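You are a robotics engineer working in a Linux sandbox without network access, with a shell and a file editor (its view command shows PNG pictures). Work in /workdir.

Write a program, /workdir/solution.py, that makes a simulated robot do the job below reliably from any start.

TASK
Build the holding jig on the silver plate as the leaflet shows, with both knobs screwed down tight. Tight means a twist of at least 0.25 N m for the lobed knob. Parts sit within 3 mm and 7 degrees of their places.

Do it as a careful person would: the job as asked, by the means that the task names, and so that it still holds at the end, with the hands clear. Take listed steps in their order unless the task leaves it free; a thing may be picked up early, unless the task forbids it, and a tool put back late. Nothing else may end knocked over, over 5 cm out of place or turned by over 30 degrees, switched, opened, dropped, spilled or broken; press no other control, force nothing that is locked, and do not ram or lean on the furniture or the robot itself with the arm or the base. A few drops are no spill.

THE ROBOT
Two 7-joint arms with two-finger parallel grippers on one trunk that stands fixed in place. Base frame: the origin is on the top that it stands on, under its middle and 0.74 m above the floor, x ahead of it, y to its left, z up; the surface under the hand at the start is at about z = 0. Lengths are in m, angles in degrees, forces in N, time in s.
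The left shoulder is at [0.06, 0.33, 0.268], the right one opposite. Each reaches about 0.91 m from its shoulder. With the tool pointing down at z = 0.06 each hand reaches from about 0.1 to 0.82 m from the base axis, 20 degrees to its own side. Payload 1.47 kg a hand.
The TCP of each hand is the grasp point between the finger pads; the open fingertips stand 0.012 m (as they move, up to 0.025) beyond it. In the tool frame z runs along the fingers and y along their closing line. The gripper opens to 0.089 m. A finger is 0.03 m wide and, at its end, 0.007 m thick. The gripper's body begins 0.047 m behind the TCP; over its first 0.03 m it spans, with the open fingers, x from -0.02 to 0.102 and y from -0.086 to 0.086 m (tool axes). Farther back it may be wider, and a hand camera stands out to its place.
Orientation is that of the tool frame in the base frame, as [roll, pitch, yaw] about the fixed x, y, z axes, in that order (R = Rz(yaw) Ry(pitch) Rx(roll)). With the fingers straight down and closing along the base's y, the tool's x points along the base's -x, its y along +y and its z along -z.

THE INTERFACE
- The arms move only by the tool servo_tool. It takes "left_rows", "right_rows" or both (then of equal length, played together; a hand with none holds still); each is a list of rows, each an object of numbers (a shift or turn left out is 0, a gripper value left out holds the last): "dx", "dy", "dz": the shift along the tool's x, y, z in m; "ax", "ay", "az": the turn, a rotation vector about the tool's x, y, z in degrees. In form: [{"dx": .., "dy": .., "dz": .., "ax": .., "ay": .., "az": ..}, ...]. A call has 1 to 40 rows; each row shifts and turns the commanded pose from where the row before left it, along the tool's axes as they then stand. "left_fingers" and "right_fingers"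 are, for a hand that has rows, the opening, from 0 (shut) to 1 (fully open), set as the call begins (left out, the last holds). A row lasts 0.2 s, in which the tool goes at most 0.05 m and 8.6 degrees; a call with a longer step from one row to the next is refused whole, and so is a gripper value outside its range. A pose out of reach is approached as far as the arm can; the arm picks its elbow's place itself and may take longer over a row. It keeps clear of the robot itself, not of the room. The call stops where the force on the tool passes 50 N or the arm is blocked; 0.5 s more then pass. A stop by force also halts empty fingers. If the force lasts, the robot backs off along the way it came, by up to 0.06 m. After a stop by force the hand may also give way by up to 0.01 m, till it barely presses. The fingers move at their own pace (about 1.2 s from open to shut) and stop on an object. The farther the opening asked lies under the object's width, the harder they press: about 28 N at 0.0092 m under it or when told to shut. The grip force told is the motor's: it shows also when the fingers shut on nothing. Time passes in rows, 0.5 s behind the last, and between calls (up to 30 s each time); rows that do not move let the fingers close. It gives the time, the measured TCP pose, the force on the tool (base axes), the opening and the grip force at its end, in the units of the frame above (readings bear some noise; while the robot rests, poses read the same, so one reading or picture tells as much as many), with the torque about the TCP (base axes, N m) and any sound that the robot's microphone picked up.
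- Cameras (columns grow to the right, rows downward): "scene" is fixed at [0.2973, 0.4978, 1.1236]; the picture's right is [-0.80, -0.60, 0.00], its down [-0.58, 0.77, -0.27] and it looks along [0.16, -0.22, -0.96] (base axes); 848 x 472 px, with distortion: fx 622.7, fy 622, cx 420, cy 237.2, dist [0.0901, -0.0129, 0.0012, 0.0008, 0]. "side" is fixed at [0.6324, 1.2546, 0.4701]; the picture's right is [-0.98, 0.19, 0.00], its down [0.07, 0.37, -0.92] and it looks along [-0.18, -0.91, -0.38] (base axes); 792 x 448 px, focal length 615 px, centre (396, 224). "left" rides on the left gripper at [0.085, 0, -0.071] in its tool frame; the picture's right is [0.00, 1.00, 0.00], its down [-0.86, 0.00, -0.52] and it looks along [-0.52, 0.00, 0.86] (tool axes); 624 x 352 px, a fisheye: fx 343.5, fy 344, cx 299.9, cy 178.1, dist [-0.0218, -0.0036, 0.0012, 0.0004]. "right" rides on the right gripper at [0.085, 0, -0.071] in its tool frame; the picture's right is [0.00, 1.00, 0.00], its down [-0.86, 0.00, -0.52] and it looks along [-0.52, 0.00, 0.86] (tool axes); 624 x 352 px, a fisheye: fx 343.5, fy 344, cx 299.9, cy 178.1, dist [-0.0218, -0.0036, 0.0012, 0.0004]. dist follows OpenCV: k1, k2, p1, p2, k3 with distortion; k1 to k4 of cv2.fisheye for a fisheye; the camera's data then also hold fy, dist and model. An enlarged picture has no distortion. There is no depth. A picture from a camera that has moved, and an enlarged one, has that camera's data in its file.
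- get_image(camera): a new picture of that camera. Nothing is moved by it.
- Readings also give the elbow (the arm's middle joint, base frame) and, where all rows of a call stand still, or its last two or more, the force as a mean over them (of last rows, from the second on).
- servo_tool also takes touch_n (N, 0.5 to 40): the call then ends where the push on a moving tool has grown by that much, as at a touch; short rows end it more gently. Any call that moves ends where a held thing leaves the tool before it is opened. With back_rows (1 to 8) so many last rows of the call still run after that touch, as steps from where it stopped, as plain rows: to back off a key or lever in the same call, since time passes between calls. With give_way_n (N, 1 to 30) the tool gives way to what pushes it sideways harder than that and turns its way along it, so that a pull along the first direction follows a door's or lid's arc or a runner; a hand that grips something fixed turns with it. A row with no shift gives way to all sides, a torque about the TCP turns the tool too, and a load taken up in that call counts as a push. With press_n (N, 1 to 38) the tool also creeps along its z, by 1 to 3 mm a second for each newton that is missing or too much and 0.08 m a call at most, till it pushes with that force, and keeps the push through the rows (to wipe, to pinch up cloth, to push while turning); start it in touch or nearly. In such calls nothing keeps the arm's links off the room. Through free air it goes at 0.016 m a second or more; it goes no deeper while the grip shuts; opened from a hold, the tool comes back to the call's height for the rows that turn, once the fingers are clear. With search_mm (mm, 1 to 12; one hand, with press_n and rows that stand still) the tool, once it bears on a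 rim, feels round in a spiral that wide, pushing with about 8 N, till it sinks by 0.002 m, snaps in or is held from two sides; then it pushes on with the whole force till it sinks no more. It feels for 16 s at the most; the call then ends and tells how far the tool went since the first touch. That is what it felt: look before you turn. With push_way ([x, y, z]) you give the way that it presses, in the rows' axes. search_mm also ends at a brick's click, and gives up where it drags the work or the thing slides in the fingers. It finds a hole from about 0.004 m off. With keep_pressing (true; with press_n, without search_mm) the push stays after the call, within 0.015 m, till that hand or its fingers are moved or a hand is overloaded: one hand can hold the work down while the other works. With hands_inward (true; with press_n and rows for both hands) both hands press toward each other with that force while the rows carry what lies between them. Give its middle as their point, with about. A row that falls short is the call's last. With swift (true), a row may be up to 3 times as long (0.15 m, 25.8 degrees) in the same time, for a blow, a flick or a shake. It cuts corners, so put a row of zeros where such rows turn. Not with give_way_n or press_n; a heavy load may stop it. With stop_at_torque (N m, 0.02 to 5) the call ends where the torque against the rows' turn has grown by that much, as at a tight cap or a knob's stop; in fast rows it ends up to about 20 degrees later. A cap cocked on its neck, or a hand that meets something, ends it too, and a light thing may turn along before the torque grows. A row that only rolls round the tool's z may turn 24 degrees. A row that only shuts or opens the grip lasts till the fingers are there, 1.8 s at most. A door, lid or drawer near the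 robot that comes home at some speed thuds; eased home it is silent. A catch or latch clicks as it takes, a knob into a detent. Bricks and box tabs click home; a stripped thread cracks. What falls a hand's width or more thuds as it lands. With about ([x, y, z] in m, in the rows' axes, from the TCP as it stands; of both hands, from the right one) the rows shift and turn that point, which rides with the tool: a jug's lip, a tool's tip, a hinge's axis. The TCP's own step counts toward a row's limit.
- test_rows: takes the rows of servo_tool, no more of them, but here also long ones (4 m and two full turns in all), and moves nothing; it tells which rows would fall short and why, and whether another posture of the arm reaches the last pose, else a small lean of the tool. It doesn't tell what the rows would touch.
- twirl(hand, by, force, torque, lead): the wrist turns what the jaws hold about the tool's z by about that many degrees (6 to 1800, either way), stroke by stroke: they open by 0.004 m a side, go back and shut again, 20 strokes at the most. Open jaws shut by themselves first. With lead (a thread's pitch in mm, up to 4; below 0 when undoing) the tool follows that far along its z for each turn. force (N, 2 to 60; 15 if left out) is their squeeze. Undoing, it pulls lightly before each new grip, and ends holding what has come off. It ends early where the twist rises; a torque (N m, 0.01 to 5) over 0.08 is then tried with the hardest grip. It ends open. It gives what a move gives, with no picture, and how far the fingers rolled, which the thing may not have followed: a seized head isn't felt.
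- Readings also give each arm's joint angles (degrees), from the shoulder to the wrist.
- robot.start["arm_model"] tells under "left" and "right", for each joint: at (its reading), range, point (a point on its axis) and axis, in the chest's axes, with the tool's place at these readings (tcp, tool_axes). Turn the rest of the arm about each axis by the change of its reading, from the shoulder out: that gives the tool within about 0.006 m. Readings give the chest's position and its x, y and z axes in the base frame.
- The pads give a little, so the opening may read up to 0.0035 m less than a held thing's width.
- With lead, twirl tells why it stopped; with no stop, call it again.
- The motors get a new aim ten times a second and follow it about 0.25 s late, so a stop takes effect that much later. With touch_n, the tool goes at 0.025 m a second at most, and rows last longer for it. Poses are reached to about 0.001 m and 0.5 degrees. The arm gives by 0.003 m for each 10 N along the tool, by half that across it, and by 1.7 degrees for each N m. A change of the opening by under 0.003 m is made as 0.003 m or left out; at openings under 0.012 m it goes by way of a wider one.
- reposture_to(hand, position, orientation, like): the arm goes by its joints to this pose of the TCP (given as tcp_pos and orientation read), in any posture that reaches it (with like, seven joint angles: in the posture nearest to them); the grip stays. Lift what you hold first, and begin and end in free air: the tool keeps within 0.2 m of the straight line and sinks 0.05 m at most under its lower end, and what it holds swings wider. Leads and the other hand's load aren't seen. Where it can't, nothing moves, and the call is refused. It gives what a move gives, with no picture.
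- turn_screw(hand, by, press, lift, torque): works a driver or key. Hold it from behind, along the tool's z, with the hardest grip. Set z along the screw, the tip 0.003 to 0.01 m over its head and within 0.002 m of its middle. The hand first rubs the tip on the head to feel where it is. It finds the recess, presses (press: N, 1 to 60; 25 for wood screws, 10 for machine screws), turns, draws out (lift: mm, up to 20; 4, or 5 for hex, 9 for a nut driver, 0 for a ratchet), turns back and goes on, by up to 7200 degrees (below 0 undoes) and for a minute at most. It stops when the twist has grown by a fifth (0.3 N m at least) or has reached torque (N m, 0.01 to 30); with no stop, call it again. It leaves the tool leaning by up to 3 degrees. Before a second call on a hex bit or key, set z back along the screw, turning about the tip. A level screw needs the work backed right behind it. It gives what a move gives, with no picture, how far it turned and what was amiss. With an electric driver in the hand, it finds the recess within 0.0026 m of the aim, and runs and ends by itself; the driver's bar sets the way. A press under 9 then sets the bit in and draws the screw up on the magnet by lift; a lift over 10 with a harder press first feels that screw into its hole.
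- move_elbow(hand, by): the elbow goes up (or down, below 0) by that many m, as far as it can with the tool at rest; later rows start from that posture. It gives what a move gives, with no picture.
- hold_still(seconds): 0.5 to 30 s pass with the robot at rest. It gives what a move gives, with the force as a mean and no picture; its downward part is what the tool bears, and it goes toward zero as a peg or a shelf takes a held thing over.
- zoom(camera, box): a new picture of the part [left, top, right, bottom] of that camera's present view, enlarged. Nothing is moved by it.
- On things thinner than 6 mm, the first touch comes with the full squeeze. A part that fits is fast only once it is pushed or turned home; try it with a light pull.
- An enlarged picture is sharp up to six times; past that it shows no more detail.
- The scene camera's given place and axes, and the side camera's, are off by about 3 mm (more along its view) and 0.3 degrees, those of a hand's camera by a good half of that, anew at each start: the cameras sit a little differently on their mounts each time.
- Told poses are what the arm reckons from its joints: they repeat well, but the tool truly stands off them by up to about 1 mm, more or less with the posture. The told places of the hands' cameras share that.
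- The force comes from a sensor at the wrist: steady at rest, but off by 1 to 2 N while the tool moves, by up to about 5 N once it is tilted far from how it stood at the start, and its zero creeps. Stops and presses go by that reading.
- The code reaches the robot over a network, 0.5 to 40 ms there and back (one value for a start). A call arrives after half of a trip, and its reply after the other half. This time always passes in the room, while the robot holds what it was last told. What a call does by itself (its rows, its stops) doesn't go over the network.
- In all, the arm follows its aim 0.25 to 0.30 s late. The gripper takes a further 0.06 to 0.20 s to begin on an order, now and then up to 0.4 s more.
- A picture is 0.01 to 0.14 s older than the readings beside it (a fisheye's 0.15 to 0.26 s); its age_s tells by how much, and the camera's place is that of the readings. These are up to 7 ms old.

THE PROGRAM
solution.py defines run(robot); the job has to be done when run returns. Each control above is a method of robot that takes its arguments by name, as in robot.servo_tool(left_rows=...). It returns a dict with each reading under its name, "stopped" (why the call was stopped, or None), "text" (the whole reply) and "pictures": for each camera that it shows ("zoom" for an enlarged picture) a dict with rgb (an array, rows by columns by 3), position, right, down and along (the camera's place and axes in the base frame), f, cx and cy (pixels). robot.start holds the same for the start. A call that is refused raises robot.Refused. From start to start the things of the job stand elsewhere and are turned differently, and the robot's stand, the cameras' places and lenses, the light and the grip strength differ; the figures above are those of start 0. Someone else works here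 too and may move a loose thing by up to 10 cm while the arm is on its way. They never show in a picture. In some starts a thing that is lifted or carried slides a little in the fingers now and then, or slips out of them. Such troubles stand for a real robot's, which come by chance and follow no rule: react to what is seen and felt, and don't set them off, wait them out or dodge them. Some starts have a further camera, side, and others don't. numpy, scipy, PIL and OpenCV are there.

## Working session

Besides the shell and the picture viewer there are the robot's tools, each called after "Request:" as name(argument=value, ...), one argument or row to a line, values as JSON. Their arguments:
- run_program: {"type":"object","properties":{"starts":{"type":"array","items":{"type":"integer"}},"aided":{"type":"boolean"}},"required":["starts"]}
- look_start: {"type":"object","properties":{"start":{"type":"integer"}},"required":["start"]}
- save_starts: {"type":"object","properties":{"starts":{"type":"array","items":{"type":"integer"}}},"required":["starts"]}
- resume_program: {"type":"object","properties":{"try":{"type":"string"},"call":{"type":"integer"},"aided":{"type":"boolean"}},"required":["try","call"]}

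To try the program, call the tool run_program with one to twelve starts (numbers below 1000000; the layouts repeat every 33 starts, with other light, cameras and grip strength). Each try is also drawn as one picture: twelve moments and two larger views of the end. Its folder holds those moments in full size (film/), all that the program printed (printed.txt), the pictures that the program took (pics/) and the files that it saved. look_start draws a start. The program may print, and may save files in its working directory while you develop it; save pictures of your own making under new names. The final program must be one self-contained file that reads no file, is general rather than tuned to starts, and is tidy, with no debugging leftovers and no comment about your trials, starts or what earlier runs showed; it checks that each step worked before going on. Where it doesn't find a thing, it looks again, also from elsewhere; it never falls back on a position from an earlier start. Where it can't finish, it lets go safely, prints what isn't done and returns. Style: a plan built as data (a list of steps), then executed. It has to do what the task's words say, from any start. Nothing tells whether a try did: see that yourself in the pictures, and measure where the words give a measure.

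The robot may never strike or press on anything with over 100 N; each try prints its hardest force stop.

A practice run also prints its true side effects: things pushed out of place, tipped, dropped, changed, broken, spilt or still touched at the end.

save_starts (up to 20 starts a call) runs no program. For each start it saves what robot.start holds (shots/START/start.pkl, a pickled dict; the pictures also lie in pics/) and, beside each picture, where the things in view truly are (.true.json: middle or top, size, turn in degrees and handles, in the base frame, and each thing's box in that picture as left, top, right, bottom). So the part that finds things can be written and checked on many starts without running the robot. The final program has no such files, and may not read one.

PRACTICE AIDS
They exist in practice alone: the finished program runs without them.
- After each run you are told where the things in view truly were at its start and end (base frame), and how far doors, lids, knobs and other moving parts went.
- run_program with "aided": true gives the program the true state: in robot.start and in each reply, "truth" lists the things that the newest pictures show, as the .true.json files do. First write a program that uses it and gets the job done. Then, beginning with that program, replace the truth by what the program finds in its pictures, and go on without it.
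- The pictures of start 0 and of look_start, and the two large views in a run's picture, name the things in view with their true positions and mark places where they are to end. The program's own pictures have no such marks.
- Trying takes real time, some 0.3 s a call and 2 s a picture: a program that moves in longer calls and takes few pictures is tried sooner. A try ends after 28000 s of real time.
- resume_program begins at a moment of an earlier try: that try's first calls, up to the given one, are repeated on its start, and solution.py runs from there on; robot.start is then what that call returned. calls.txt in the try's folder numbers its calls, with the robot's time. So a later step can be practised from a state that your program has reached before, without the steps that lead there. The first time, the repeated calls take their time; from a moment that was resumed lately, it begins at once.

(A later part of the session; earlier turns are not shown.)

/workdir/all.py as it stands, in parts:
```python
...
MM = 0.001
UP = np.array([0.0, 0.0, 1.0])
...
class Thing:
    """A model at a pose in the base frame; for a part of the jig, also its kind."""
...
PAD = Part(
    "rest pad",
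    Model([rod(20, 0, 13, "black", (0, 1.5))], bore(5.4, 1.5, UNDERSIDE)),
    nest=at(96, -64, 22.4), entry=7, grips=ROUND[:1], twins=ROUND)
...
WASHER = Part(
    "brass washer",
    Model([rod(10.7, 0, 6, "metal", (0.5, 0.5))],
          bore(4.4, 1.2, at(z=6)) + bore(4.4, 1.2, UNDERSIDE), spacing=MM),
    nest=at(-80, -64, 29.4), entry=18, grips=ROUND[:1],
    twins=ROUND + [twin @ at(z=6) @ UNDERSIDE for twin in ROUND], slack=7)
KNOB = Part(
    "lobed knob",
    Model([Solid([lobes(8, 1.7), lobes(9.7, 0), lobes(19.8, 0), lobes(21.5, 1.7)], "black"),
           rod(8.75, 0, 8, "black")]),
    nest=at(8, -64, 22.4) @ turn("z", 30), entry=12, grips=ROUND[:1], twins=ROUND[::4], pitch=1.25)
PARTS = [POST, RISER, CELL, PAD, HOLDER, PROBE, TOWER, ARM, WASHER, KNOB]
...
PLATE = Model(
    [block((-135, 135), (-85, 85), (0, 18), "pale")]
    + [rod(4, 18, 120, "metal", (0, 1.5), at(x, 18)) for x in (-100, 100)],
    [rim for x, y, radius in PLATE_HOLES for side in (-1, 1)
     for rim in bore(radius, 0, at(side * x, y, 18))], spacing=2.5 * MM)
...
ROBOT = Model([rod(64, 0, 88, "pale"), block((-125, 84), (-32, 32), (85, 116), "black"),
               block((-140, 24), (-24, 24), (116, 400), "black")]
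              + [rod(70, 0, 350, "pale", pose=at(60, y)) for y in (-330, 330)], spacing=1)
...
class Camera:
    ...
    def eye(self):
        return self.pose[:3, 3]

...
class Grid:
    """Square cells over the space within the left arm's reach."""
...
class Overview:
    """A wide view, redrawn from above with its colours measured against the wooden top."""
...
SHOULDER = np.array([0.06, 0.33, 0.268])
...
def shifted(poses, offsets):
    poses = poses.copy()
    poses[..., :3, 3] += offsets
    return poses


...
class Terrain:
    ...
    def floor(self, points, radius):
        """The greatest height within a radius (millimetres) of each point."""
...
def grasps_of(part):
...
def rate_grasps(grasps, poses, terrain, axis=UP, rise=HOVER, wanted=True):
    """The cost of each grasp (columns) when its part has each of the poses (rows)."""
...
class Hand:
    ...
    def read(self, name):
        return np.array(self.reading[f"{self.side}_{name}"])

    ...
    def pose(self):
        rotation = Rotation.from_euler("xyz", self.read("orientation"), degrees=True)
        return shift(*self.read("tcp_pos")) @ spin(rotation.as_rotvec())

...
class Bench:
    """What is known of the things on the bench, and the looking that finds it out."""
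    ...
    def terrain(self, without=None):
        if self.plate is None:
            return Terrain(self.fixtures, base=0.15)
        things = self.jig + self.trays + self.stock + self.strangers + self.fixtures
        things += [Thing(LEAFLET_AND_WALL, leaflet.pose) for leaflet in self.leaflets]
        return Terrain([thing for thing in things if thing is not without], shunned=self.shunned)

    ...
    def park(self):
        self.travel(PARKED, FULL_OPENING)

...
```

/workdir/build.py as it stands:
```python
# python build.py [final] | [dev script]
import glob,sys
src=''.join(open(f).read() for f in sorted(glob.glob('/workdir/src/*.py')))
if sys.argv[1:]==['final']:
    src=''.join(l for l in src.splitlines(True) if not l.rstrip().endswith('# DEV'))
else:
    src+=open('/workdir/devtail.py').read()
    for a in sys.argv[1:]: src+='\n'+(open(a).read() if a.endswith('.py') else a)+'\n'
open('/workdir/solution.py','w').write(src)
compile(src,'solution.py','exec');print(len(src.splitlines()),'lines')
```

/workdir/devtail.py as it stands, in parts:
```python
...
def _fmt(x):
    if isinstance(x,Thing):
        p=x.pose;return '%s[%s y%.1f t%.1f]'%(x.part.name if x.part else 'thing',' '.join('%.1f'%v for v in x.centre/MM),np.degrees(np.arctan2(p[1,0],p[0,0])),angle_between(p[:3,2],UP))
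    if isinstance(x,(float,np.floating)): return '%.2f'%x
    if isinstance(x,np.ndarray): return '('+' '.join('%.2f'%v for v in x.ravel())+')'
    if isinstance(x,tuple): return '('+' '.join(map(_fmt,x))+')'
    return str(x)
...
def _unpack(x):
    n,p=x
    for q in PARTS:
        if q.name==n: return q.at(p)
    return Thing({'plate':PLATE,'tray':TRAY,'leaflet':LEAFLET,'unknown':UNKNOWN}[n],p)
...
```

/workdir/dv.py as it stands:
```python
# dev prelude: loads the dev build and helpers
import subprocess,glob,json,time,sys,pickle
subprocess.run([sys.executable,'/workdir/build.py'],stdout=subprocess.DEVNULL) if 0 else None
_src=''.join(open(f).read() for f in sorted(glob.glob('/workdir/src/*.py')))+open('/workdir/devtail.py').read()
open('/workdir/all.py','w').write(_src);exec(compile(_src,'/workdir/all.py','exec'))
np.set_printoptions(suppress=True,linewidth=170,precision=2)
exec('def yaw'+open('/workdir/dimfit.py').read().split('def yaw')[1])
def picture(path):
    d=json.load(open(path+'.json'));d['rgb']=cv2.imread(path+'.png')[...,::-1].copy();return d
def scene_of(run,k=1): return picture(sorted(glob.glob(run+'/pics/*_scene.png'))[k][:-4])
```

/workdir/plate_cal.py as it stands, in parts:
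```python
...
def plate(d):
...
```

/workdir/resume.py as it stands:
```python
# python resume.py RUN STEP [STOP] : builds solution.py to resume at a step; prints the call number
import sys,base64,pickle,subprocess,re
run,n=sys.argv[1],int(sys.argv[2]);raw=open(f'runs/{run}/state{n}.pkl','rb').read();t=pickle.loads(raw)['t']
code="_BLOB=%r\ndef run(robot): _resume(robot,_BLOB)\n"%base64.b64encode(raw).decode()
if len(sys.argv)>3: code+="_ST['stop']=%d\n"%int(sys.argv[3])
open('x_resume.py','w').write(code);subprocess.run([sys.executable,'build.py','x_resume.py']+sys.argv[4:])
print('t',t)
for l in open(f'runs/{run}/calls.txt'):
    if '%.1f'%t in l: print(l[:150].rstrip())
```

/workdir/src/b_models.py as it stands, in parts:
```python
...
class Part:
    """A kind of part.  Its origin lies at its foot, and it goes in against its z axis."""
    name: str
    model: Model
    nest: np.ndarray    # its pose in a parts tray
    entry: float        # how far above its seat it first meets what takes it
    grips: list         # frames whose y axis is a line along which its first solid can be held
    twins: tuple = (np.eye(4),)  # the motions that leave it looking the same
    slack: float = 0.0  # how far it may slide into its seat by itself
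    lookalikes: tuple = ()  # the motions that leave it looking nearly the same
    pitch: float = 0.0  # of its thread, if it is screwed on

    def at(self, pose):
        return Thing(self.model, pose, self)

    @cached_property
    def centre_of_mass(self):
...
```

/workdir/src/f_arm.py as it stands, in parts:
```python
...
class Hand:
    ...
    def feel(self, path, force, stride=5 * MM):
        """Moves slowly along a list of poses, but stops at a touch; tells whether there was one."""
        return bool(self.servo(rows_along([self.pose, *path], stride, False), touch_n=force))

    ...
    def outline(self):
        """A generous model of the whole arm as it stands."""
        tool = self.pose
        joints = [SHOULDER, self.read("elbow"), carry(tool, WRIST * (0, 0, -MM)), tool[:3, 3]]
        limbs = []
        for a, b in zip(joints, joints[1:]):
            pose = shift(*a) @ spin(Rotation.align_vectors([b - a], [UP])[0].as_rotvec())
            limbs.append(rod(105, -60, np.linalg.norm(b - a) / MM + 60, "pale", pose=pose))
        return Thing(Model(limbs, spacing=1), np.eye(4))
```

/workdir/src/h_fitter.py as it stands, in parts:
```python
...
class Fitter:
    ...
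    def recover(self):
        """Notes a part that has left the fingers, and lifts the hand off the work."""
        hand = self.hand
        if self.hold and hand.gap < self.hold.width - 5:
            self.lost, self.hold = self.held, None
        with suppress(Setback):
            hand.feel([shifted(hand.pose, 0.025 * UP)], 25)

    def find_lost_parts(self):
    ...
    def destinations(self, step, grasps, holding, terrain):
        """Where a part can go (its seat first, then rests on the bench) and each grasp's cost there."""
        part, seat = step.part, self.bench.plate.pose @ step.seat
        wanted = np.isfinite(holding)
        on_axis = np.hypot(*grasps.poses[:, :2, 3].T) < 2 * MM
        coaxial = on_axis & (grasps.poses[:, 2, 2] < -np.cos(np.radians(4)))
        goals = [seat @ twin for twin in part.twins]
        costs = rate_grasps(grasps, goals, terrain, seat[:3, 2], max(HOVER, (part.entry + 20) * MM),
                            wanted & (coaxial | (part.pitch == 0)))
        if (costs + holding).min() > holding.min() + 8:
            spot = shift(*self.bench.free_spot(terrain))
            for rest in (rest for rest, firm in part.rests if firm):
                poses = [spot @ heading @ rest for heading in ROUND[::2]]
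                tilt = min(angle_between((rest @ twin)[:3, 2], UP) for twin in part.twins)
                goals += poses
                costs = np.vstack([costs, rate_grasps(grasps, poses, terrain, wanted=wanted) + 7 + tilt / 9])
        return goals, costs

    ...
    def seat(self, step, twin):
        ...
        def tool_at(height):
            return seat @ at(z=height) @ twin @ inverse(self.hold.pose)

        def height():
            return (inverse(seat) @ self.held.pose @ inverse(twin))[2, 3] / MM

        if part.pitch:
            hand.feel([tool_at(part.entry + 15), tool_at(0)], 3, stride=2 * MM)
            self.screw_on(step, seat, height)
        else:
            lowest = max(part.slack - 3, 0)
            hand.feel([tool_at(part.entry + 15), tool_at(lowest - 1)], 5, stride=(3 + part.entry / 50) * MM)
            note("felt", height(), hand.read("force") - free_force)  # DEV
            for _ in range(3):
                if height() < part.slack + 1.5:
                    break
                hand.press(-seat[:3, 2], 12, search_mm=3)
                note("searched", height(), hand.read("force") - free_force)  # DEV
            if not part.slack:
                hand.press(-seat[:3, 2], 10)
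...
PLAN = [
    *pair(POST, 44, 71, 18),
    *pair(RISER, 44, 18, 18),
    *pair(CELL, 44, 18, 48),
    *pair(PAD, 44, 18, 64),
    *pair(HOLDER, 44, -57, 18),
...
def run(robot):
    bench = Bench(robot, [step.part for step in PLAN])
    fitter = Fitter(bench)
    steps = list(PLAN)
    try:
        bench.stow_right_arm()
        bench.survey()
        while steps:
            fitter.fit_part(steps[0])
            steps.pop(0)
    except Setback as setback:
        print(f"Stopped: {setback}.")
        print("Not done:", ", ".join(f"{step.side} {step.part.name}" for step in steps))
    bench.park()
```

View /workdir/runs/011_start41/film.png

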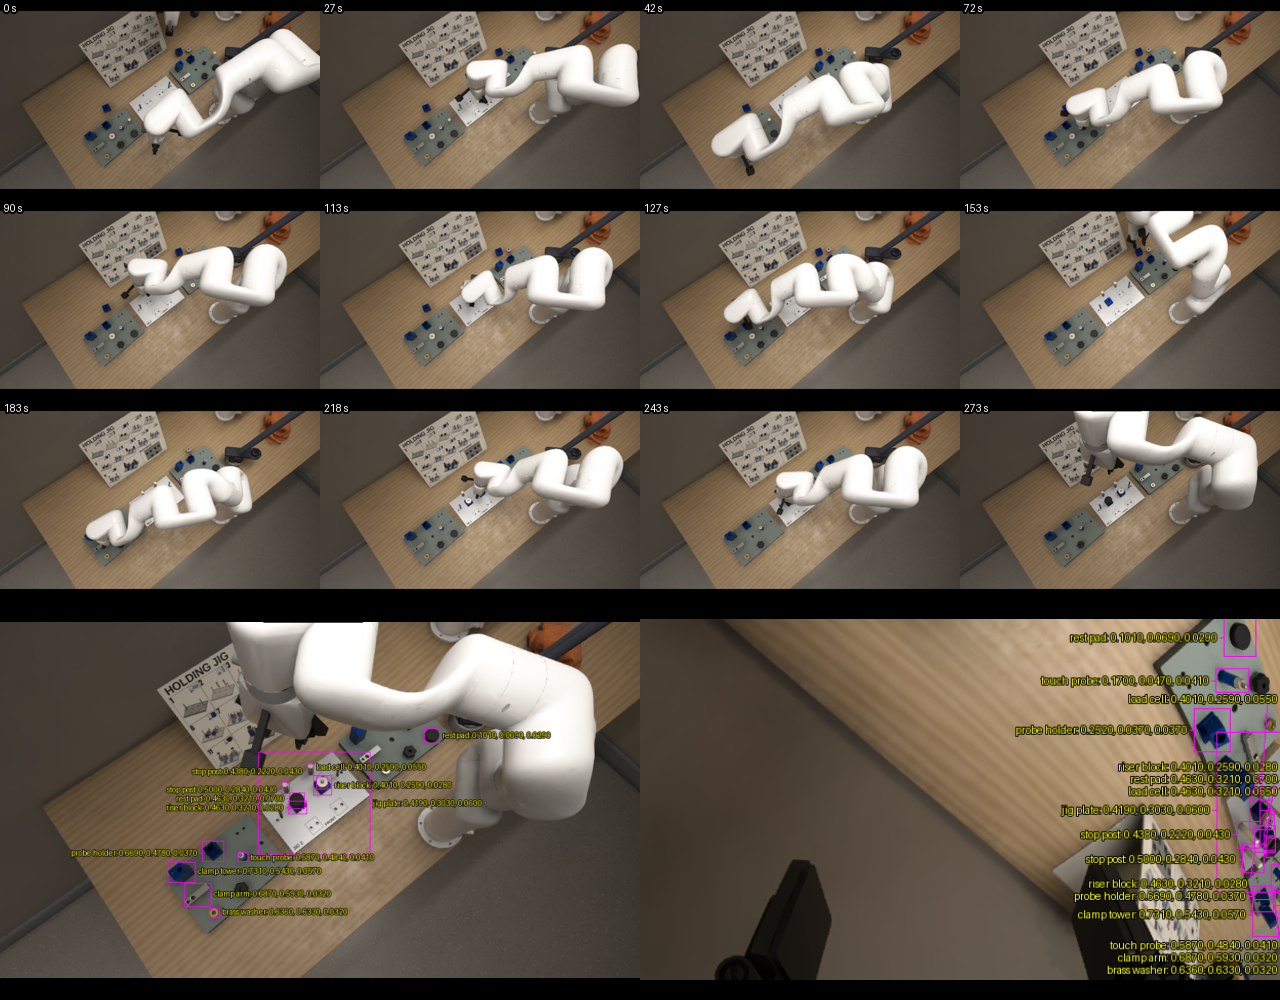

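```bash
cd /workdir && cat >> dv.py <<'E'
def state(run,n):
    s=pickle.load(open(f'runs/{run}/state{n}.pkl','rb'))
    b=Bench.__new__(Bench);b.needed=PARTS*2;b.plate=Thing(PLATE,s['plate']);b.shunned=[];b.hand=None
    for k in ('trays','leaflets','stock','strangers'): setattr(b,k,[_unpack(x) for x in s[k]])
    b.built=[(st.part,st.seat) for st in PLAN[:n]];b.fixtures=[Thing(ROBOT,np.eye(4))]
    b.overview=Overview.__new__(Overview);b.overview.grid=Grid(4*MM);b.overview.bench=cv2.imdecode(np.frombuffer(s['mask'],np.uint8),0)
    return b
E
cat > t.py <<'E'
exec(open('dv.py').read())
b=state('011_start41',7)
print([_fmt(t) for t in b.stock],[_fmt(t) for t in b.strangers])
th=[t for t in b.stock if t.part is PAD][0];g=grasps_of(PAD)
T=b.terrain(without=th)
r=rate_grasps(g,[th.pose@t for t in PAD.twins],T);print(np.isfinite(r).sum(),r.min())
b.strangers=[];T=b.terrain(without=th)
r=rate_grasps(g,[th.pose@t for t in PAD.twins],T);print(np.isfinite(r).sum(),r.min())
i,j=np.unravel_index(r.argmin(),r.shape);print(th.pose@PAD.twins[i]@g.poses[j])
E
python t.py; grep -n "^2[45]" runs/011_start41/moves.txt | cut -c1-220
```

```text
['rest pad[100.6 69.8 28.8 y-135.2 t0.0]', 'probe holder[251.0 38.1 37.5 y-134.9 t0.0]', 'touch probe[169.4 47.9 41.3 y-135.1 t0.0]', 'clamp tower[315.6 100.7 57.2 y-134.9 t0.0]', 'clamp arm[274.1 152.9 32.3 y-135.2 t0.0]', 'brass washer[224.6 193.8 32.5 y-135.1 t0.0]', 'lobed knob[163.1 131.8 33.2 y-105.4 t0.0]', 'probe holder[668.3 478.8 37.5 y-133.0 t0.0]', 'touch probe[586.3 484.9 41.3 y-132.6 t0.0]', 'clamp tower[729.5 543.8 57.1 y-130.8 t0.0]', 'clamp arm[686.4 593.7 32.3 y-132.4 t0.0]', 'brass washer[636.3 633.1 32.4 y-132.6 t0.0]', 'lobed knob[576.3 568.5 33.3 y-102.5 t0.0]'] ['thing[-10.6 -287.8 27.5 y0.0 t0.0]']
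119 0.5758931035567959
119 0.5758931035567959
[[ 0.94 -0.   -0.34  0.11]
 [-0.   -1.    0.    0.07]
 [-0.34 -0.   -0.94  0.05]
 [ 0.    0.    0.    1.  ]]
69:240.8 servo_tool {'left_rows': 2, 'press_n': 10, 'push_way': [-0.01, 0.0, 1.0]} -> [0.4637, 0.3206, 0.0891] F[-3.7, 0.2, 9.7] M[-0.04, 0.13, -0.01] gap40.0 q[2, 1, -1, 141, 0, 38, 77] 
70:241.6 servo_tool {'left_rows': 1} -> [0.4633, 0.3206, 0.0892] F[-0.7, 0.2, 5.0] M[0.0, 0.02, -0.01] gap40.0 q[2, 1, -1, 142, 0, 38, 77] 
71:243.1 servo_tool {'left_rows': 2, 'left_fingers': 0.56} -> [0.4631, 0.3206, 0.0891] F[-0.2, -0.1, 0.4] M[-0.01, -0.05, -0.01] gap50.0 q[2, 1, -1, 142, 0, 38, 77] 
72:245.1 servo_tool {'left_rows': 7} -> [0.4627, 0.3204, 0.1479] F[-0.3, 0.0, 0.2] M[-0.02, -0.04, -0.02] gap50.0 q[2, -6, -1, 138, 0, 48, 77] 
73:247.3 servo_tool {'left_rows': 7, 'touch_n': 25} -> [0.4625, 0.3203, 0.1724] F[-0.1, 0.0, -0.2] M[-0.01, -0.02, -0.02] gap50.0 q[2, -9, 0, 136, 0, 53, 77] 
74:249.3 servo_tool {'left_rows': 7, 'touch_n': 25} -> [0.4623, 0.3204, 0.1977] F[0.1, -0.3, 0.1] M[0.03, 0.0, -0.02] gap50.0 q[2, -11, 0, 134, 0, 57, 77] 
75:251.3 servo_tool {'left_rows': 7, 'touch_n': 25} -> [0.4627, 0.3204, 0.2228] F[-0.2, 0.0, 0.3] M[-0.02, -0.04, -0.01] gap50.0 q[2, -12, 0, 131, 0, 61, 77] 
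76:253.3 servo_tool {'left_rows': 7, 'touch_n': 25} -> [0.4623, 0.3204, 0.2483] F[-0.3, 0.0, 0.1] M[-0.02, -0.06, -0.02] gap50.0 q[2, -14, 0, 128, 0, 66, 76] 
77:255.3 servo_tool {'left_rows': 7, 'touch_n': 25} -> [0.462, 0.3204, 0.2732] F[-0.4, -0.1, 0.2] M[-0.01, -0.06, -0.02] gap50.0 q[2, -14, 0, 124, 0, 70, 76] 
78:257.3 servo_tool {'left_rows': 7, 'touch_n': 25} -> [0.4625, 0.3207, 0.2982] F[-0.5, 0.1, 0.0] M[-0.03, -0.08, -0.01] gap50.0 q[2, -15, 0, 121, 0, 74, 76] 
79:259.3 servo_tool {'left_rows': 7, 'touch_n': 25} -> [0.4623, 0.3198, 0.3238] F[-0.3, -0.2, 0.3] M[0.0, -0.05, -0.02] gap50.0 q[2, -15, 0, 117, 0, 78, 76] 
```

```bash
cd /workdir && python - <<'E'
s=open('src/f_arm.py').read()
s=s.replace('''        joints = [SHOULDER, self.read("elbow"),''','''        shoulder = SHOULDER * (1, 1 if self.side == "left" else -1, 1)
        joints = [shoulder, self.read("elbow"),''')
open('src/f_arm.py','w').write(s)
s=open('src/h_fitter.py').read()
s=s.replace('''        with suppress(Setback):
            hand.feel([shifted(hand.pose, 0.025 * UP)], 25)
''','''        if hand.pose[2, 3] < 0.17:
            with suppress(Setback):
                hand.feel([shifted(hand.pose, 0.025 * UP)], 25)
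''')
open('src/h_fitter.py','w').write(s)
E
python resume.py 011_start41 7
```

```text
1968 lines
t 245.1
118 245.1 s servo_tool
119 245.1 s zoom
```

Request:
resume_program(
  try="011_start41",
  call=119,
  aided=true,
)

```text
start 41: the program ran to its end; ended at 505 s after 121 calls; force stops 0; side effects: none; picture: runs/012_start41/film.png
truly, at the start (base frame, m): jig plate middle [0.419, 0.303, 0.06], turned -135.0 degrees; riser block middle [0.689, 0.383, 0.021], turned 32.0 degrees; load cell middle [0.629, 0.53, 0.029], turned -133.0 degrees; rest pad middle [0.517, 0.503, 0.029], turned -133.0 degrees; probe holder middle [0.669, 0.478, 0.037], turned -133.0 degrees; touch probe middle [0.587, 0.484, 0.041], turned -133.0 degrees; stop post middle [0.546, 0.44, 0.047], turned -133.0 degrees; clamp tower middle [0.731, 0.543, 0.057], turned -133.0 degrees; clamp arm middle [0.687, 0.593, 0.032], turned -133.0 degrees; brass washer middle [0.636, 0.633, 0.032], turned -133.0 degrees; riser block middle [0.324, -0.008, 0.021], turned 30.0 degrees; load cell middle [0.268, -0.036, 0.016], turned -64.0 degrees; rest pad middle [0.101, 0.069, 0.029], turned -135.0 degrees; probe holder middle [0.252, 0.037, 0.037], turned -135.0 degrees; touch probe middle [0.17, 0.047, 0.041], turned -135.0 degrees; stop post middle [0.127, 0.004, 0.047], turned -135.0 degrees
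truly, at the end (base frame, m): jig plate middle [0.419, 0.303, 0.06], turned -135.0 degrees; riser block middle [0.463, 0.321, 0.028], turned -135.0 degrees; load cell middle [0.368, 0.456, 0.015], turned -85.0 degrees; rest pad middle [0.517, 0.502, 0.029], turned -133.0 degrees; probe holder middle [0.408, 0.375, 0.033], turned -136.0 degrees; touch probe middle [0.416, 0.367, 0.069], turned -135.0 degrees; stop post middle [0.5, 0.284, 0.043], turned -80.0 degrees; clamp tower middle [0.356, 0.215, 0.053], turned 45.0 degrees; clamp arm middle [0.494, 0.352, 0.093], turned -135.0 degrees; brass washer middle [0.636, 0.632, 0.032], turned -133.0 degrees; riser block middle [0.401, 0.259, 0.028], turned 44.0 degrees; load cell middle [0.268, -0.036, 0.016], turned -64.0 degrees; rest pad middle [0.4, 0.258, 0.055], turned -90.0 degrees; probe holder middle [0.347, 0.313, 0.033], turned -135.0 degrees; touch probe middle [0.354, 0.306, 0.069], turned 32.0 degrees; stop post middle [0.438, 0.221, 0.043], turned -33.0 degrees
Stopped: the part could not be seated.
Not done: left brass washer, right brass washer, left lobed knob, right lobed knob
```

```bash
cd /workdir && wc -l runs/011_start41/calls.txt runs/012_start41/calls.txt; sed -n '24,30p;116,121p' runs/011_start41/calls.txt; sed -n '24,30p;116,123p' runs/012_start41/calls.txt; cut -c1-170 runs/012_start41/log.txt | head -120
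```

```text
 133 runs/011_start41/calls.txt
 240 runs/012_start41/calls.txt
 373 total
24 68.4 s servo_tool
25 68.4 s zoom
26 72.1 s servo_tool
27 72.1 s get_image
28 72.1 s zoom
29 75.4 s servo_tool
30 76.7 s servo_tool
116 241.6 s servo_tool
117 243.1 s servo_tool
118 245.1 s servo_tool
119 245.1 s zoom
120 247.3 s servo_tool
121 249.3 s servo_tool
24 68.4 s servo_tool
25 68.4 s zoom
26 72.1 s servo_tool
27 72.1 s get_image
28 72.1 s zoom
29 75.4 s servo_tool
30 76.7 s servo_tool
116 244.3 s servo_tool
117 246.5 s servo_tool
118 248.4 s servo_tool
119 248.4 s zoom
120 252.6 s servo_tool
121 253.7 s move_elbow
122 253.7 s get_image
123 253.7 s zoom
0 #-1 === STEP 7 right rest pad
0 #-1 fetch rest pad[100.6 69.8 28.8 y-135.2 t0.0] 7.91 grasp (-0.00 0.00 26.38) 0.00
253 #-1 follow 2.25 0.49
254 #0 track rest pad[101.1 69.6 28.7 y-150.0 t0.1] 0.90 (0.53 0.18)
259 #0 grip 40.00 40 (-0.29 -0.05 0.29) (-0.30 0.20 0.60)
260 #0 deliver True 0.00
265 #1 sight (0.43 -0.38 -0.24) 0.52
265 #1 hold 0.72 (0.06 -0.17 0.38) 0.37 slid 0.72 (-0.11 -0.15 0.58) 0.17
268 #1 felt -1.70 (0.10 0.20 -0.10)
269 #1 pressed -9.60 (0.00 0.20 0.20)
272 #2 sight (0.44 0.10 -0.29) 0.63
272 #2 confirm 0.39 (1.01 0.35 0.27) 0.10
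272 #2 === STEP 8 left probe holder
272 #2 fetch probe holder[668.3 478.8 37.5 y-133.0 t0.0] 4.21 grasp (-0.00 2.56 40.10) 10.00
278 #3 track probe holder[668.4 477.4 37.4 y-132.6 t0.1] 0.90 (1.43 0.41)
283 #3 grip 30.00 30 (-0.70 -0.21 -0.48) (0.10 0.00 0.30)
285 #3 deliver True 0.10
288 #4 sight (0.14 -0.32 0.01) 0.66
288 #4 hold 0.91 (-0.21 -0.10 0.17) 0.23 slid 0.92 (-0.50 -0.12 0.64) 0.35
292 #4 felt 0.34 (-0.40 0.40 0.80)
293 #4 pressed 0.15 (-4.50 0.40 11.20)
297 #4 follow 1.69 0.00
297 #5 sight (0.50 0.17 0.01) 0.64
297 #5 confirm 0.89 (-0.10 1.11 0.12) 1.27
297 #5 === STEP 9 right probe holder
297 #5 fetch probe holder[251.0 38.1 37.5 y-134.9 t0.0] 4.27 grasp (-0.00 2.56 40.10) 10.00
301 #5 follow 2.15 0.59
301 #6 track probe holder[251.8 37.5 37.5 y-135.1 t0.2] 0.89 (0.96 0.25)
305 #6 grip 30.00 30 (0.90 -0.12 -0.53) (-0.40 0.20 0.70)
307 #6 deliver True 0.10
311 #7 sight (0.15 0.24 -0.20) 0.68
311 #7 hold 0.91 (-0.26 -0.15 0.41) 0.42 slid 0.91 (-0.50 -0.17 0.78) 0.64
314 #7 felt 0.13 (-0.10 0.70 1.80)
315 #7 pressed 0.12 (-3.60 1.80 9.90)
320 #8 sight (0.22 -0.05 -0.02) 0.70
320 #8 confirm 0.90 (0.22 1.20 0.25) 1.17
320 #8 === STEP 10 left touch probe
320 #8 fetch touch probe[586.3 484.9 41.3 y-132.6 t0.0] 4.12 grasp (-0.00 0.00 54.00) 0.00
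326 #8 follow 1.53 0.37
326 #9 track touch probe[586.2 483.7 41.4 y-132.6 t0.1] 0.77 (1.13 0.14)
330 #9 grip 18.00 18 (0.48 0.45 0.52) (-0.10 0.00 0.60)
332 #9 deliver True 0.39
336 #10 sight (0.20 -0.34 -0.03) 0.59
336 #10 hold 0.74 (-0.34 0.24 -0.04) 0.58 slid 0.75 (-0.85 0.24 0.50) 0.55
340 #10 felt -0.56 (0.80 0.10 -0.60)
340 #10 pressed -1.30 (-0.20 -2.80 12.30)
345 #10 follow 2.84 0.60
345 #11 sight (-0.43 -0.31 -0.15) 0.75
345 #11 confirm 0.69 (-0.70 -0.04 -0.55) 1.32
345 #11 === STEP 11 right touch probe
345 #11 fetch touch probe[169.4 47.9 41.3 y-135.1 t0.0] 4.79 grasp (-3.72 0.00 53.67) 10.00
351 #12 track touch probe[169.8 46.7 41.3 y104.8 t0.1] 0.74 (1.34 0.18)
356 #12 grip 17.60 18 (0.17 -0.10 -0.32) (-0.20 0.00 0.50)
358 #12 deliver True 0.21
364 #13 sight (0.21 -0.06 -0.18) 0.81
364 #13 hold 0.79 (0.35 -0.05 0.23) 0.33 slid 0.79 (0.20 -0.05 0.39) 0.38
368 #13 felt -0.68 (0.20 -0.50 -0.10)
369 #13 pressed -1.53 (-2.40 -4.10 14.60)
374 #13 follow 2.64 0.51
374 #14 sight (0.86 0.46 0.05) 0.79
374 #14 confirm 0.74 (-0.46 -0.51 -0.74) 0.18
374 #14 === STEP 12 left clamp tower
374 #14 fetch clamp tower[315.6 100.7 57.2 y-134.9 t0.0] 5.14 grasp (-6.23 0.00 66.66) 0.00
378 #15 track clamp tower[316.2 100.1 56.8 y-135.1 t0.3] 0.88 (1.01 0.33)
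383 #15 grip 30.00 30 (-0.01 -0.61 0.05) (-0.50 0.00 0.50)
384 #15 deliver True 0.00
389 #16 sight (0.03 0.40 -0.11) 0.89
389 #16 hold 0.88 (-0.94 -0.10 0.46) 0.35 slid 0.90 (-1.34 -0.15 0.86) 0.55
395 #16 felt -0.45 (0.20 0.10 0.70)
396 #16 pressed -0.45 (-6.60 -0.60 13.00)
400 #17 sight (1.05 1.09 -0.27) 0.26
400 #17 confirm 0.90 (2.11 0.24 -0.33) 0.56
400 #17 === STEP 13 right clamp tower
400 #17 fetch clamp tower[729.5 543.8 57.1 y-130.8 t0.0] 8.44 grasp (-6.10 -6.68 73.72) 10.00
404 #18 track clamp tower[729.7 542.7 56.5 y-132.5 t0.6] 0.85 (1.14 1.85)
409 #18 grip 36.00 36 (0.28 0.75 -0.41) (-0.20 0.30 0.60)
411 #18 deliver True 2.70
418 #18 follow 3.22 0.56
418 #19 sight (0.10 0.31 0.14) 0.84
418 #19 hold 0.88 (-1.12 -0.28 0.02) 0.76 slid 0.87 (-2.22 -0.14 1.04) 0.83
424 #19 felt -0.01 (0.70 -0.60 -0.40)
425 #19 pressed -0.16 (-5.00 1.60 14.40)
430 #19 follow 2.19 0.14
430 #20 sight (-0.47 0.73 -0.09) 0.72
430 #20 confirm 0.91 (0.60 0.29 -0.41) 0.57
430 #20 === STEP 14 left clamp arm
430 #20 fetch clamp arm[686.4 593.7 32.3 y-132.4 t0.0] 6.28 grasp (16.61 0.00 27.36) 10.00
435 #21 track clamp arm[685.6 592.7 32.2 y-133.3 t0.0] 0.64 (1.26 0.87)
440 #21 grip 18.00 18 (0.04 0.50 -0.55) (0.00 -0.50 0.90)
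442 #21 deliver True 2.20
446 #22 sight (0.24 0.30 -0.21) 0.67
446 #22 hold 0.72 (0.44 -0.02 0.55) 0.45 slid 0.72 (-0.18 -0.05 0.91) 0.75
450 #22 felt 0.08 (1.80 1.60 0.50)
451 #22 pressed -0.13 (-3.30 0.80 10.80)
456 #22 follow 2.21 0.50
456 #23 sight (-0.08 -0.23 -0.01) 0.20
456 #23 confirm 0.84 (-0.33 0.00 -1.52) 0.30
456 #23 === STEP 15 right clamp arm
456 #23 fetch clamp arm[274.1 152.9 32.3 y-135.2 t0.0] 6.34 grasp (16.61 0.00 27.36) 10.00
463 #24 track clamp arm[274.3 152.2 31.8 y-134.2 t0.8] 0.67 (0.82 1.21)
468 #24 grip 18.00 18 (-0.17 -0.38 -0.83) (0.00 -0.30 1.10)
470 #24 deliver True 2.20
477 #25 sight (0.09 -0.20 -0.41) 0.83
477 #25 hold 0.72 (-0.08 -0.15 0.16) 0.37 slid 0.62 (-15.05 -0.04 2.30) 10.79
480 #25 felt 28.41 (-0.80 -0.70 0.40)
489 #25 searched 0.07 (-0.50 0.60 1.50)
490 #25 pressed 0.12 (-5.10 1.70 11.50)
494 #26 sight (0.23 -0.22 -0.40) 0.78
494 #26 confirm 0.74 (-0.45 -0.54 -0.68) 0.36
494 #26 === STEP 16 left brass washer
494 #26 SETBACK brass washer no brass washer can be grasped
494 #26 SETBACK brass washer no brass washer can be grasped
494 #26 SETBACK brass washer no brass washer can be grasped
494 #26 SETBACK brass washer no brass washer can be grasped
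494 #26 SETBACK brass washer no brass washer can be grasped
494 #26 SETBACK brass washer no brass washer can be grasped
494 #26 SETBACK brass washer no brass washer can be grasped
494 #26 SETBACK brass washer no brass washer can be grasped
494 #26 SETBACK brass washer no brass washer can be grasped
494 #26 SETBACK brass washer no brass washer can be grasped
```

View /workdir/runs/012_start41/film.png

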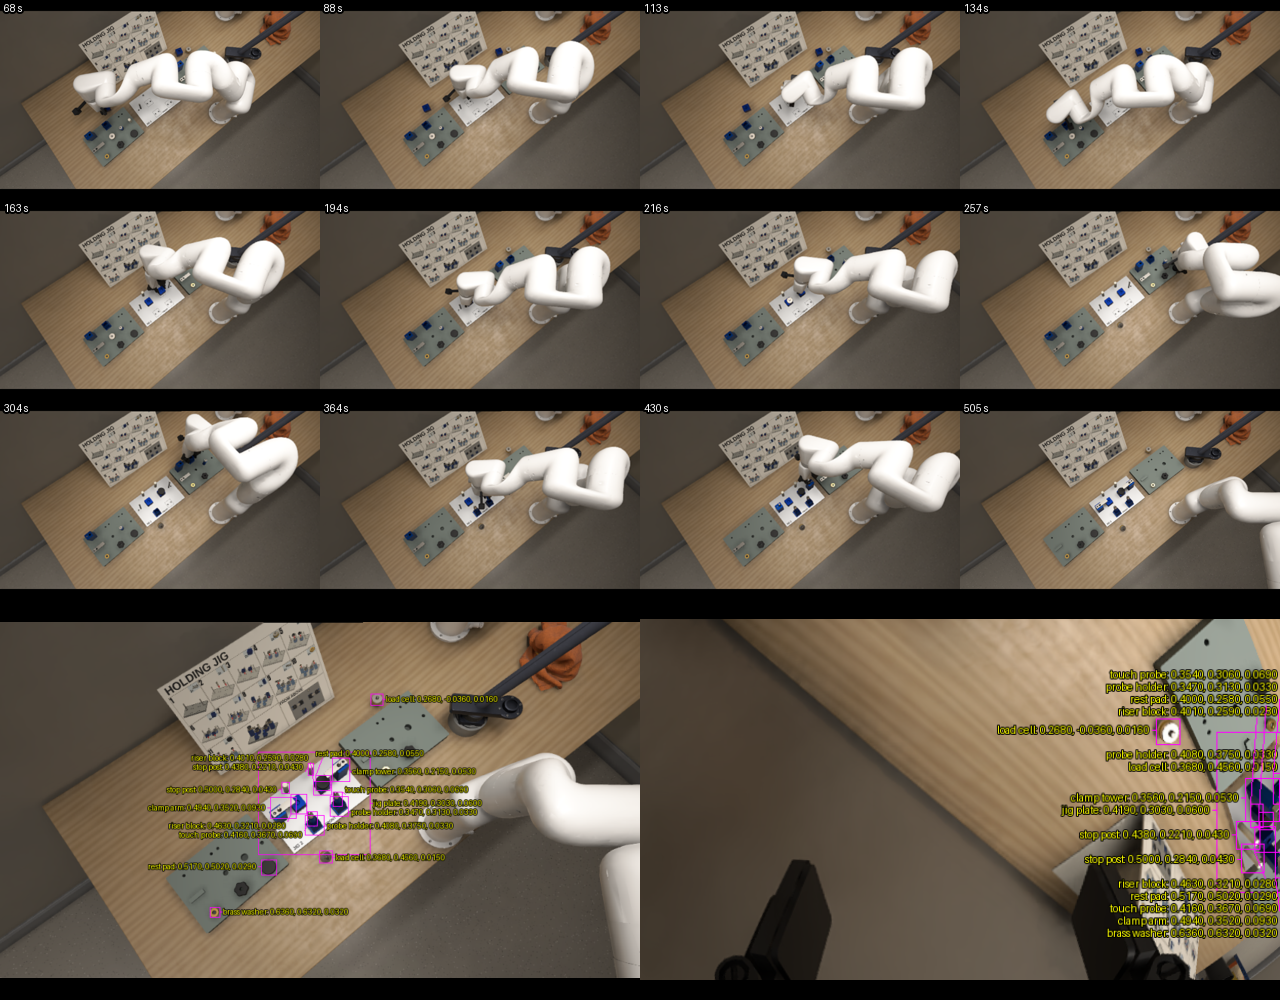

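```bash
cd /workdir && cat > t.py <<'E'
exec(open('dv.py').read())
b=state('012_start41',16)
for part,n in((WASHER,16),(KNOB,18)):
  g=grasps_of(part);print(len(g.costs),set(g.widths),set(g.openings))
  for th in [t for t in b.stock if t.part is part]:
    T=b.terrain(without=th)
    r=rate_grasps(g,[th.pose@t for t in part.twins],T);print(np.isfinite(r).sum(),r.min())
    seat=b.plate.pose@PLAN[n].seat
    r=rate_grasps(g,[seat@t for t in part.twins],T);print(np.isfinite(r).sum(),r.min())
    print(T.floor(th.centre+np.array([[x,0,0] for x in np.arange(-20,21,4)])*MM,0)/MM)
E
python t.py
```

```text
418 {np.int64(21)} {np.int64(31)}
309 0.40228670342645034
0 inf
[22.4 22.4 22.4 22.4 22.4 22.4 22.4 22.4 22.4 22.4 22.4]
1423 1.3382613831213497e-09
0 inf
[22.4 22.4 22.4 22.4 22.4 22.4 22.4 22.4 22.4 22.4 22.4]
1022 {np.int64(34)} {np.int64(44)}
295 0.3906252866467815
1509 2.847380621225554e-15
[22.4 22.4 22.4 22.4 22.4 22.4 22.4 22.4 22.4 22.4 22.4]
978 8.589458325998112e-09
1509 2.847380621225554e-15
[22.4 22.4 22.4 22.4 22.4 22.4 22.4 22.4 22.4 22.4 22.4]
```

```bash
cd /workdir && python - <<'E'
s=open('src/h_fitter.py').read()
s=s.replace("goals = [seat @ twin for twin in part.twins]","goals = [seat @ at(z=part.slack) @ twin for twin in part.twins]")
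s=s.replace('''            lowest = max(part.slack - 3, 0)
''','').replace("tool_at(lowest - 1)","tool_at(part.slack - 1)")
open('src/h_fitter.py','w').write(s)
s=open('src/b_models.py').read()
s=s.replace("slack=7","slack=3").replace("# how far it may slide into its seat by itself","# how far above its seat it is let go, to slide home by itself")
open('src/b_models.py','w').write(s)
s=open('src/h_fitter.py').read()
s=s.replace('''    bench.park()
''','''    with suppress(Setback):
        bench.park()
''')
open('src/h_fitter.py','w').write(s)
E
python build.py
```

```text
1964 lines
```

Request:
run_program(
  starts=[41,43,33],
  aided=true,
)

```text
start 41: the program ran to its end; ended at 596 s after 279 calls; force stops 1, the hardest at 50 N; side effects: none; picture: runs/013_start41/film.png
truly, at the start (base frame, m): jig plate middle [0.419, 0.303, 0.06], turned -135.0 degrees; riser block middle [0.689, 0.383, 0.021], turned 32.0 degrees; load cell middle [0.629, 0.53, 0.029], turned -133.0 degrees; rest pad middle [0.517, 0.503, 0.029], turned -133.0 degrees; probe holder middle [0.669, 0.478, 0.037], turned -133.0 degrees; touch probe middle [0.587, 0.484, 0.041], turned -133.0 degrees; stop post middle [0.546, 0.44, 0.047], turned -133.0 degrees; clamp tower middle [0.731, 0.543, 0.057], turned -133.0 degrees; clamp arm middle [0.687, 0.593, 0.032], turned -133.0 degrees; brass washer middle [0.636, 0.633, 0.032], turned -133.0 degrees; riser block middle [0.324, -0.008, 0.021], turned 30.0 degrees; load cell middle [0.268, -0.036, 0.016], turned -64.0 degrees; rest pad middle [0.101, 0.069, 0.029], turned -135.0 degrees; probe holder middle [0.252, 0.037, 0.037], turned -135.0 degrees; touch probe middle [0.17, 0.047, 0.041], turned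 -135.0 degrees; stop post middle [0.127, 0.004, 0.047], turned -135.0 degrees
truly, at the end (base frame, m): jig plate middle [0.419, 0.303, 0.06], turned -135.0 degrees; riser block middle [0.463, 0.321, 0.028], turned -135.0 degrees; load cell middle [0.463, 0.32, 0.055], turned -124.0 degrees; rest pad middle [0.463, 0.32, 0.07], turned -105.0 degrees; probe holder middle [0.408, 0.375, 0.033], turned -136.0 degrees; touch probe middle [0.415, 0.367, 0.069], turned -149.0 degrees; stop post middle [0.5, 0.284, 0.043], turned -92.0 degrees; clamp tower middle [0.356, 0.215, 0.053], turned 45.0 degrees; clamp arm middle [0.494, 0.353, 0.093], turned -135.0 degrees; brass washer middle [0.461, 0.403, 0.029], turned 27.0 degrees; riser block middle [0.4, 0.259, 0.028], turned 44.0 degrees; load cell middle [0.4, 0.258, 0.055], turned -118.0 degrees; rest pad middle [0.4, 0.258, 0.07], turned -90.0 degrees; probe holder middle [0.346, 0.312, 0.033], turned -135.0 degrees; touch probe middle [0.353, 0.305, 0.069], turned 32.0 degrees; stop post middle [0.438, 0.221, 0.043], turned -136.0 degrees
Stopped: the part could not be seated.
Not done: left brass washer, right brass washer, left lobed knob, right lobed knob

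start 43: the program ran to its end; ended at 1084 s after 339 calls; force stops 0; side effects: none; picture: runs/013_start43/film.png
truly, at the start (base frame, m): jig plate middle [0.454, 0.338, 0.06], turned -135.0 degrees; riser block middle [0.714, 0.385, 0.021], turned 59.0 degrees; load cell middle [0.762, 0.414, 0.016], turned 33.0 degrees; rest pad middle [0.556, 0.519, 0.029], turned -136.0 degrees; probe holder middle [0.706, 0.485, 0.037], turned -136.0 degrees; touch probe middle [0.624, 0.496, 0.041], turned -136.0 degrees; stop post middle [0.581, 0.454, 0.047], turned -136.0 degrees; clamp tower middle [0.771, 0.546, 0.057], turned -136.0 degrees; clamp arm middle [0.731, 0.599, 0.032], turned -136.0 degrees; brass washer middle [0.682, 0.641, 0.032], turned -136.0 degrees; riser block middle [0.307, -0.037, 0.021], turned 143.0 degrees; load cell middle [0.364, 0.032, 0.016], turned 105.0 degrees; rest pad middle [0.117, 0.088, 0.029], turned -130.0 degrees; probe holder middle [0.27, 0.07, 0.037], turned -130.0 degrees; touch probe middle [0.188, 0.073, 0.041], turned -130.0 degrees; stop post middle [0.149, 0.027, 0.047], turned -130.0 degrees
truly, at the end (base frame, m): jig plate middle [0.454, 0.338, 0.06], turned -135.0 degrees; riser block middle [0.435, 0.295, 0.028], turned 45.0 degrees; load cell middle [0.436, 0.295, 0.055], turned 69.0 degrees; rest pad middle [0.498, 0.357, 0.07], turned -15.0 degrees; probe holder middle [0.444, 0.41, 0.033], turned -136.0 degrees; touch probe middle [0.451, 0.403, 0.069], turned -33.0 degrees; stop post middle [0.535, 0.319, 0.043], turned -88.0 degrees; clamp tower middle [0.392, 0.25, 0.053], turned 45.0 degrees; clamp arm middle [0.529, 0.387, 0.093], turned -135.0 degrees; brass washer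 middle [0.537, 0.396, 0.105], turned 0.0 degrees; riser block middle [0.498, 0.356, 0.028], turned 45.0 degrees; load cell middle [0.498, 0.356, 0.055], turned 141.0 degrees; rest pad middle [0.436, 0.295, 0.07], turned 0.0 degrees; probe holder middle [0.382, 0.348, 0.033], turned -135.0 degrees; touch probe middle [0.389, 0.34, 0.069], turned 76.0 degrees; stop post middle [0.473, 0.257, 0.043], turned -32.0 degrees

start 33: the program ran to its end; ended at 401 s after 153 calls; force stops 0; side effects: none; picture: runs/013_start33/film.png
truly, at the start (base frame, m): jig plate middle [0.454, 0.338, 0.06], turned -135.0 degrees; riser block middle [0.687, 0.341, 0.021], turned 110.0 degrees; load cell middle [0.725, 0.416, 0.016], turned -133.0 degrees; rest pad middle [0.567, 0.542, 0.029], turned -137.0 degrees; probe holder middle [0.831, 0.449, 0.017], turned 58.0 degrees; touch probe middle [0.635, 0.518, 0.041], turned -137.0 degrees; stop post middle [0.591, 0.477, 0.047], turned -137.0 degrees; clamp tower middle [0.783, 0.566, 0.057], turned -137.0 degrees; clamp arm middle [0.744, 0.619, 0.032], turned -137.0 degrees; brass washer middle [0.696, 0.662, 0.032], turned -137.0 degrees; riser block middle [0.263, -0.071, 0.021], turned 138.0 degrees; load cell middle [0.362, 0.018, 0.016], turned -37.0 degrees; rest pad middle [0.121, 0.115, 0.029], turned -138.0 degrees; probe holder middle [0.305, -0.063, 0.017], turned 6.0 degrees; touch probe middle [0.188, 0.09, 0.041], turned -138.0 degrees; stop post middle [0.144, 0.05, 0.047], turned -138.0 degrees
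truly, at the end (base frame, m): jig plate middle [0.454, 0.338, 0.06], turned -135.0 degrees; riser block middle [0.436, 0.294, 0.028], turned -135.0 degrees; load cell middle [0.498, 0.356, 0.055], turned -133.0 degrees; rest pad middle [0.567, 0.542, 0.029], turned -137.0 degrees; probe holder middle [0.831, 0.449, 0.017], turned 58.0 degrees; touch probe middle [0.635, 0.518, 0.041], turned -137.0 degrees; stop post middle [0.536, 0.319, 0.043], turned -121.0 degrees; clamp tower middle [0.783, 0.566, 0.057], turned -137.0 degrees; clamp arm middle [0.744, 0.619, 0.032], turned -137.0 degrees; brass washer middle [0.696, 0.662, 0.032], turned -137.0 degrees; riser block middle [0.498, 0.356, 0.028], turned -134.0 degrees; load cell middle [0.47, 0.05, 0.015], turned 164.0 degrees; rest pad middle [0.121, 0.115, 0.029], turned -138.0 degrees; probe holder middle [0.305, -0.063, 0.017], turned 6.0 degrees; touch probe middle [0.188, 0.09, 0.041], turned -138.0 degrees; stop post middle [0.473, 0.257, 0.043], turned -58.0 degrees
Stopped: the part could not be seated.
Not done: right load cell, left rest pad, right rest pad, left probe holder, right probe holder, left touch probe, right touch probe, left clamp tower, right clamp tower, left clamp arm, right clamp arm, left brass washer, right brass washer, left lobed knob, right lobed knob
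```

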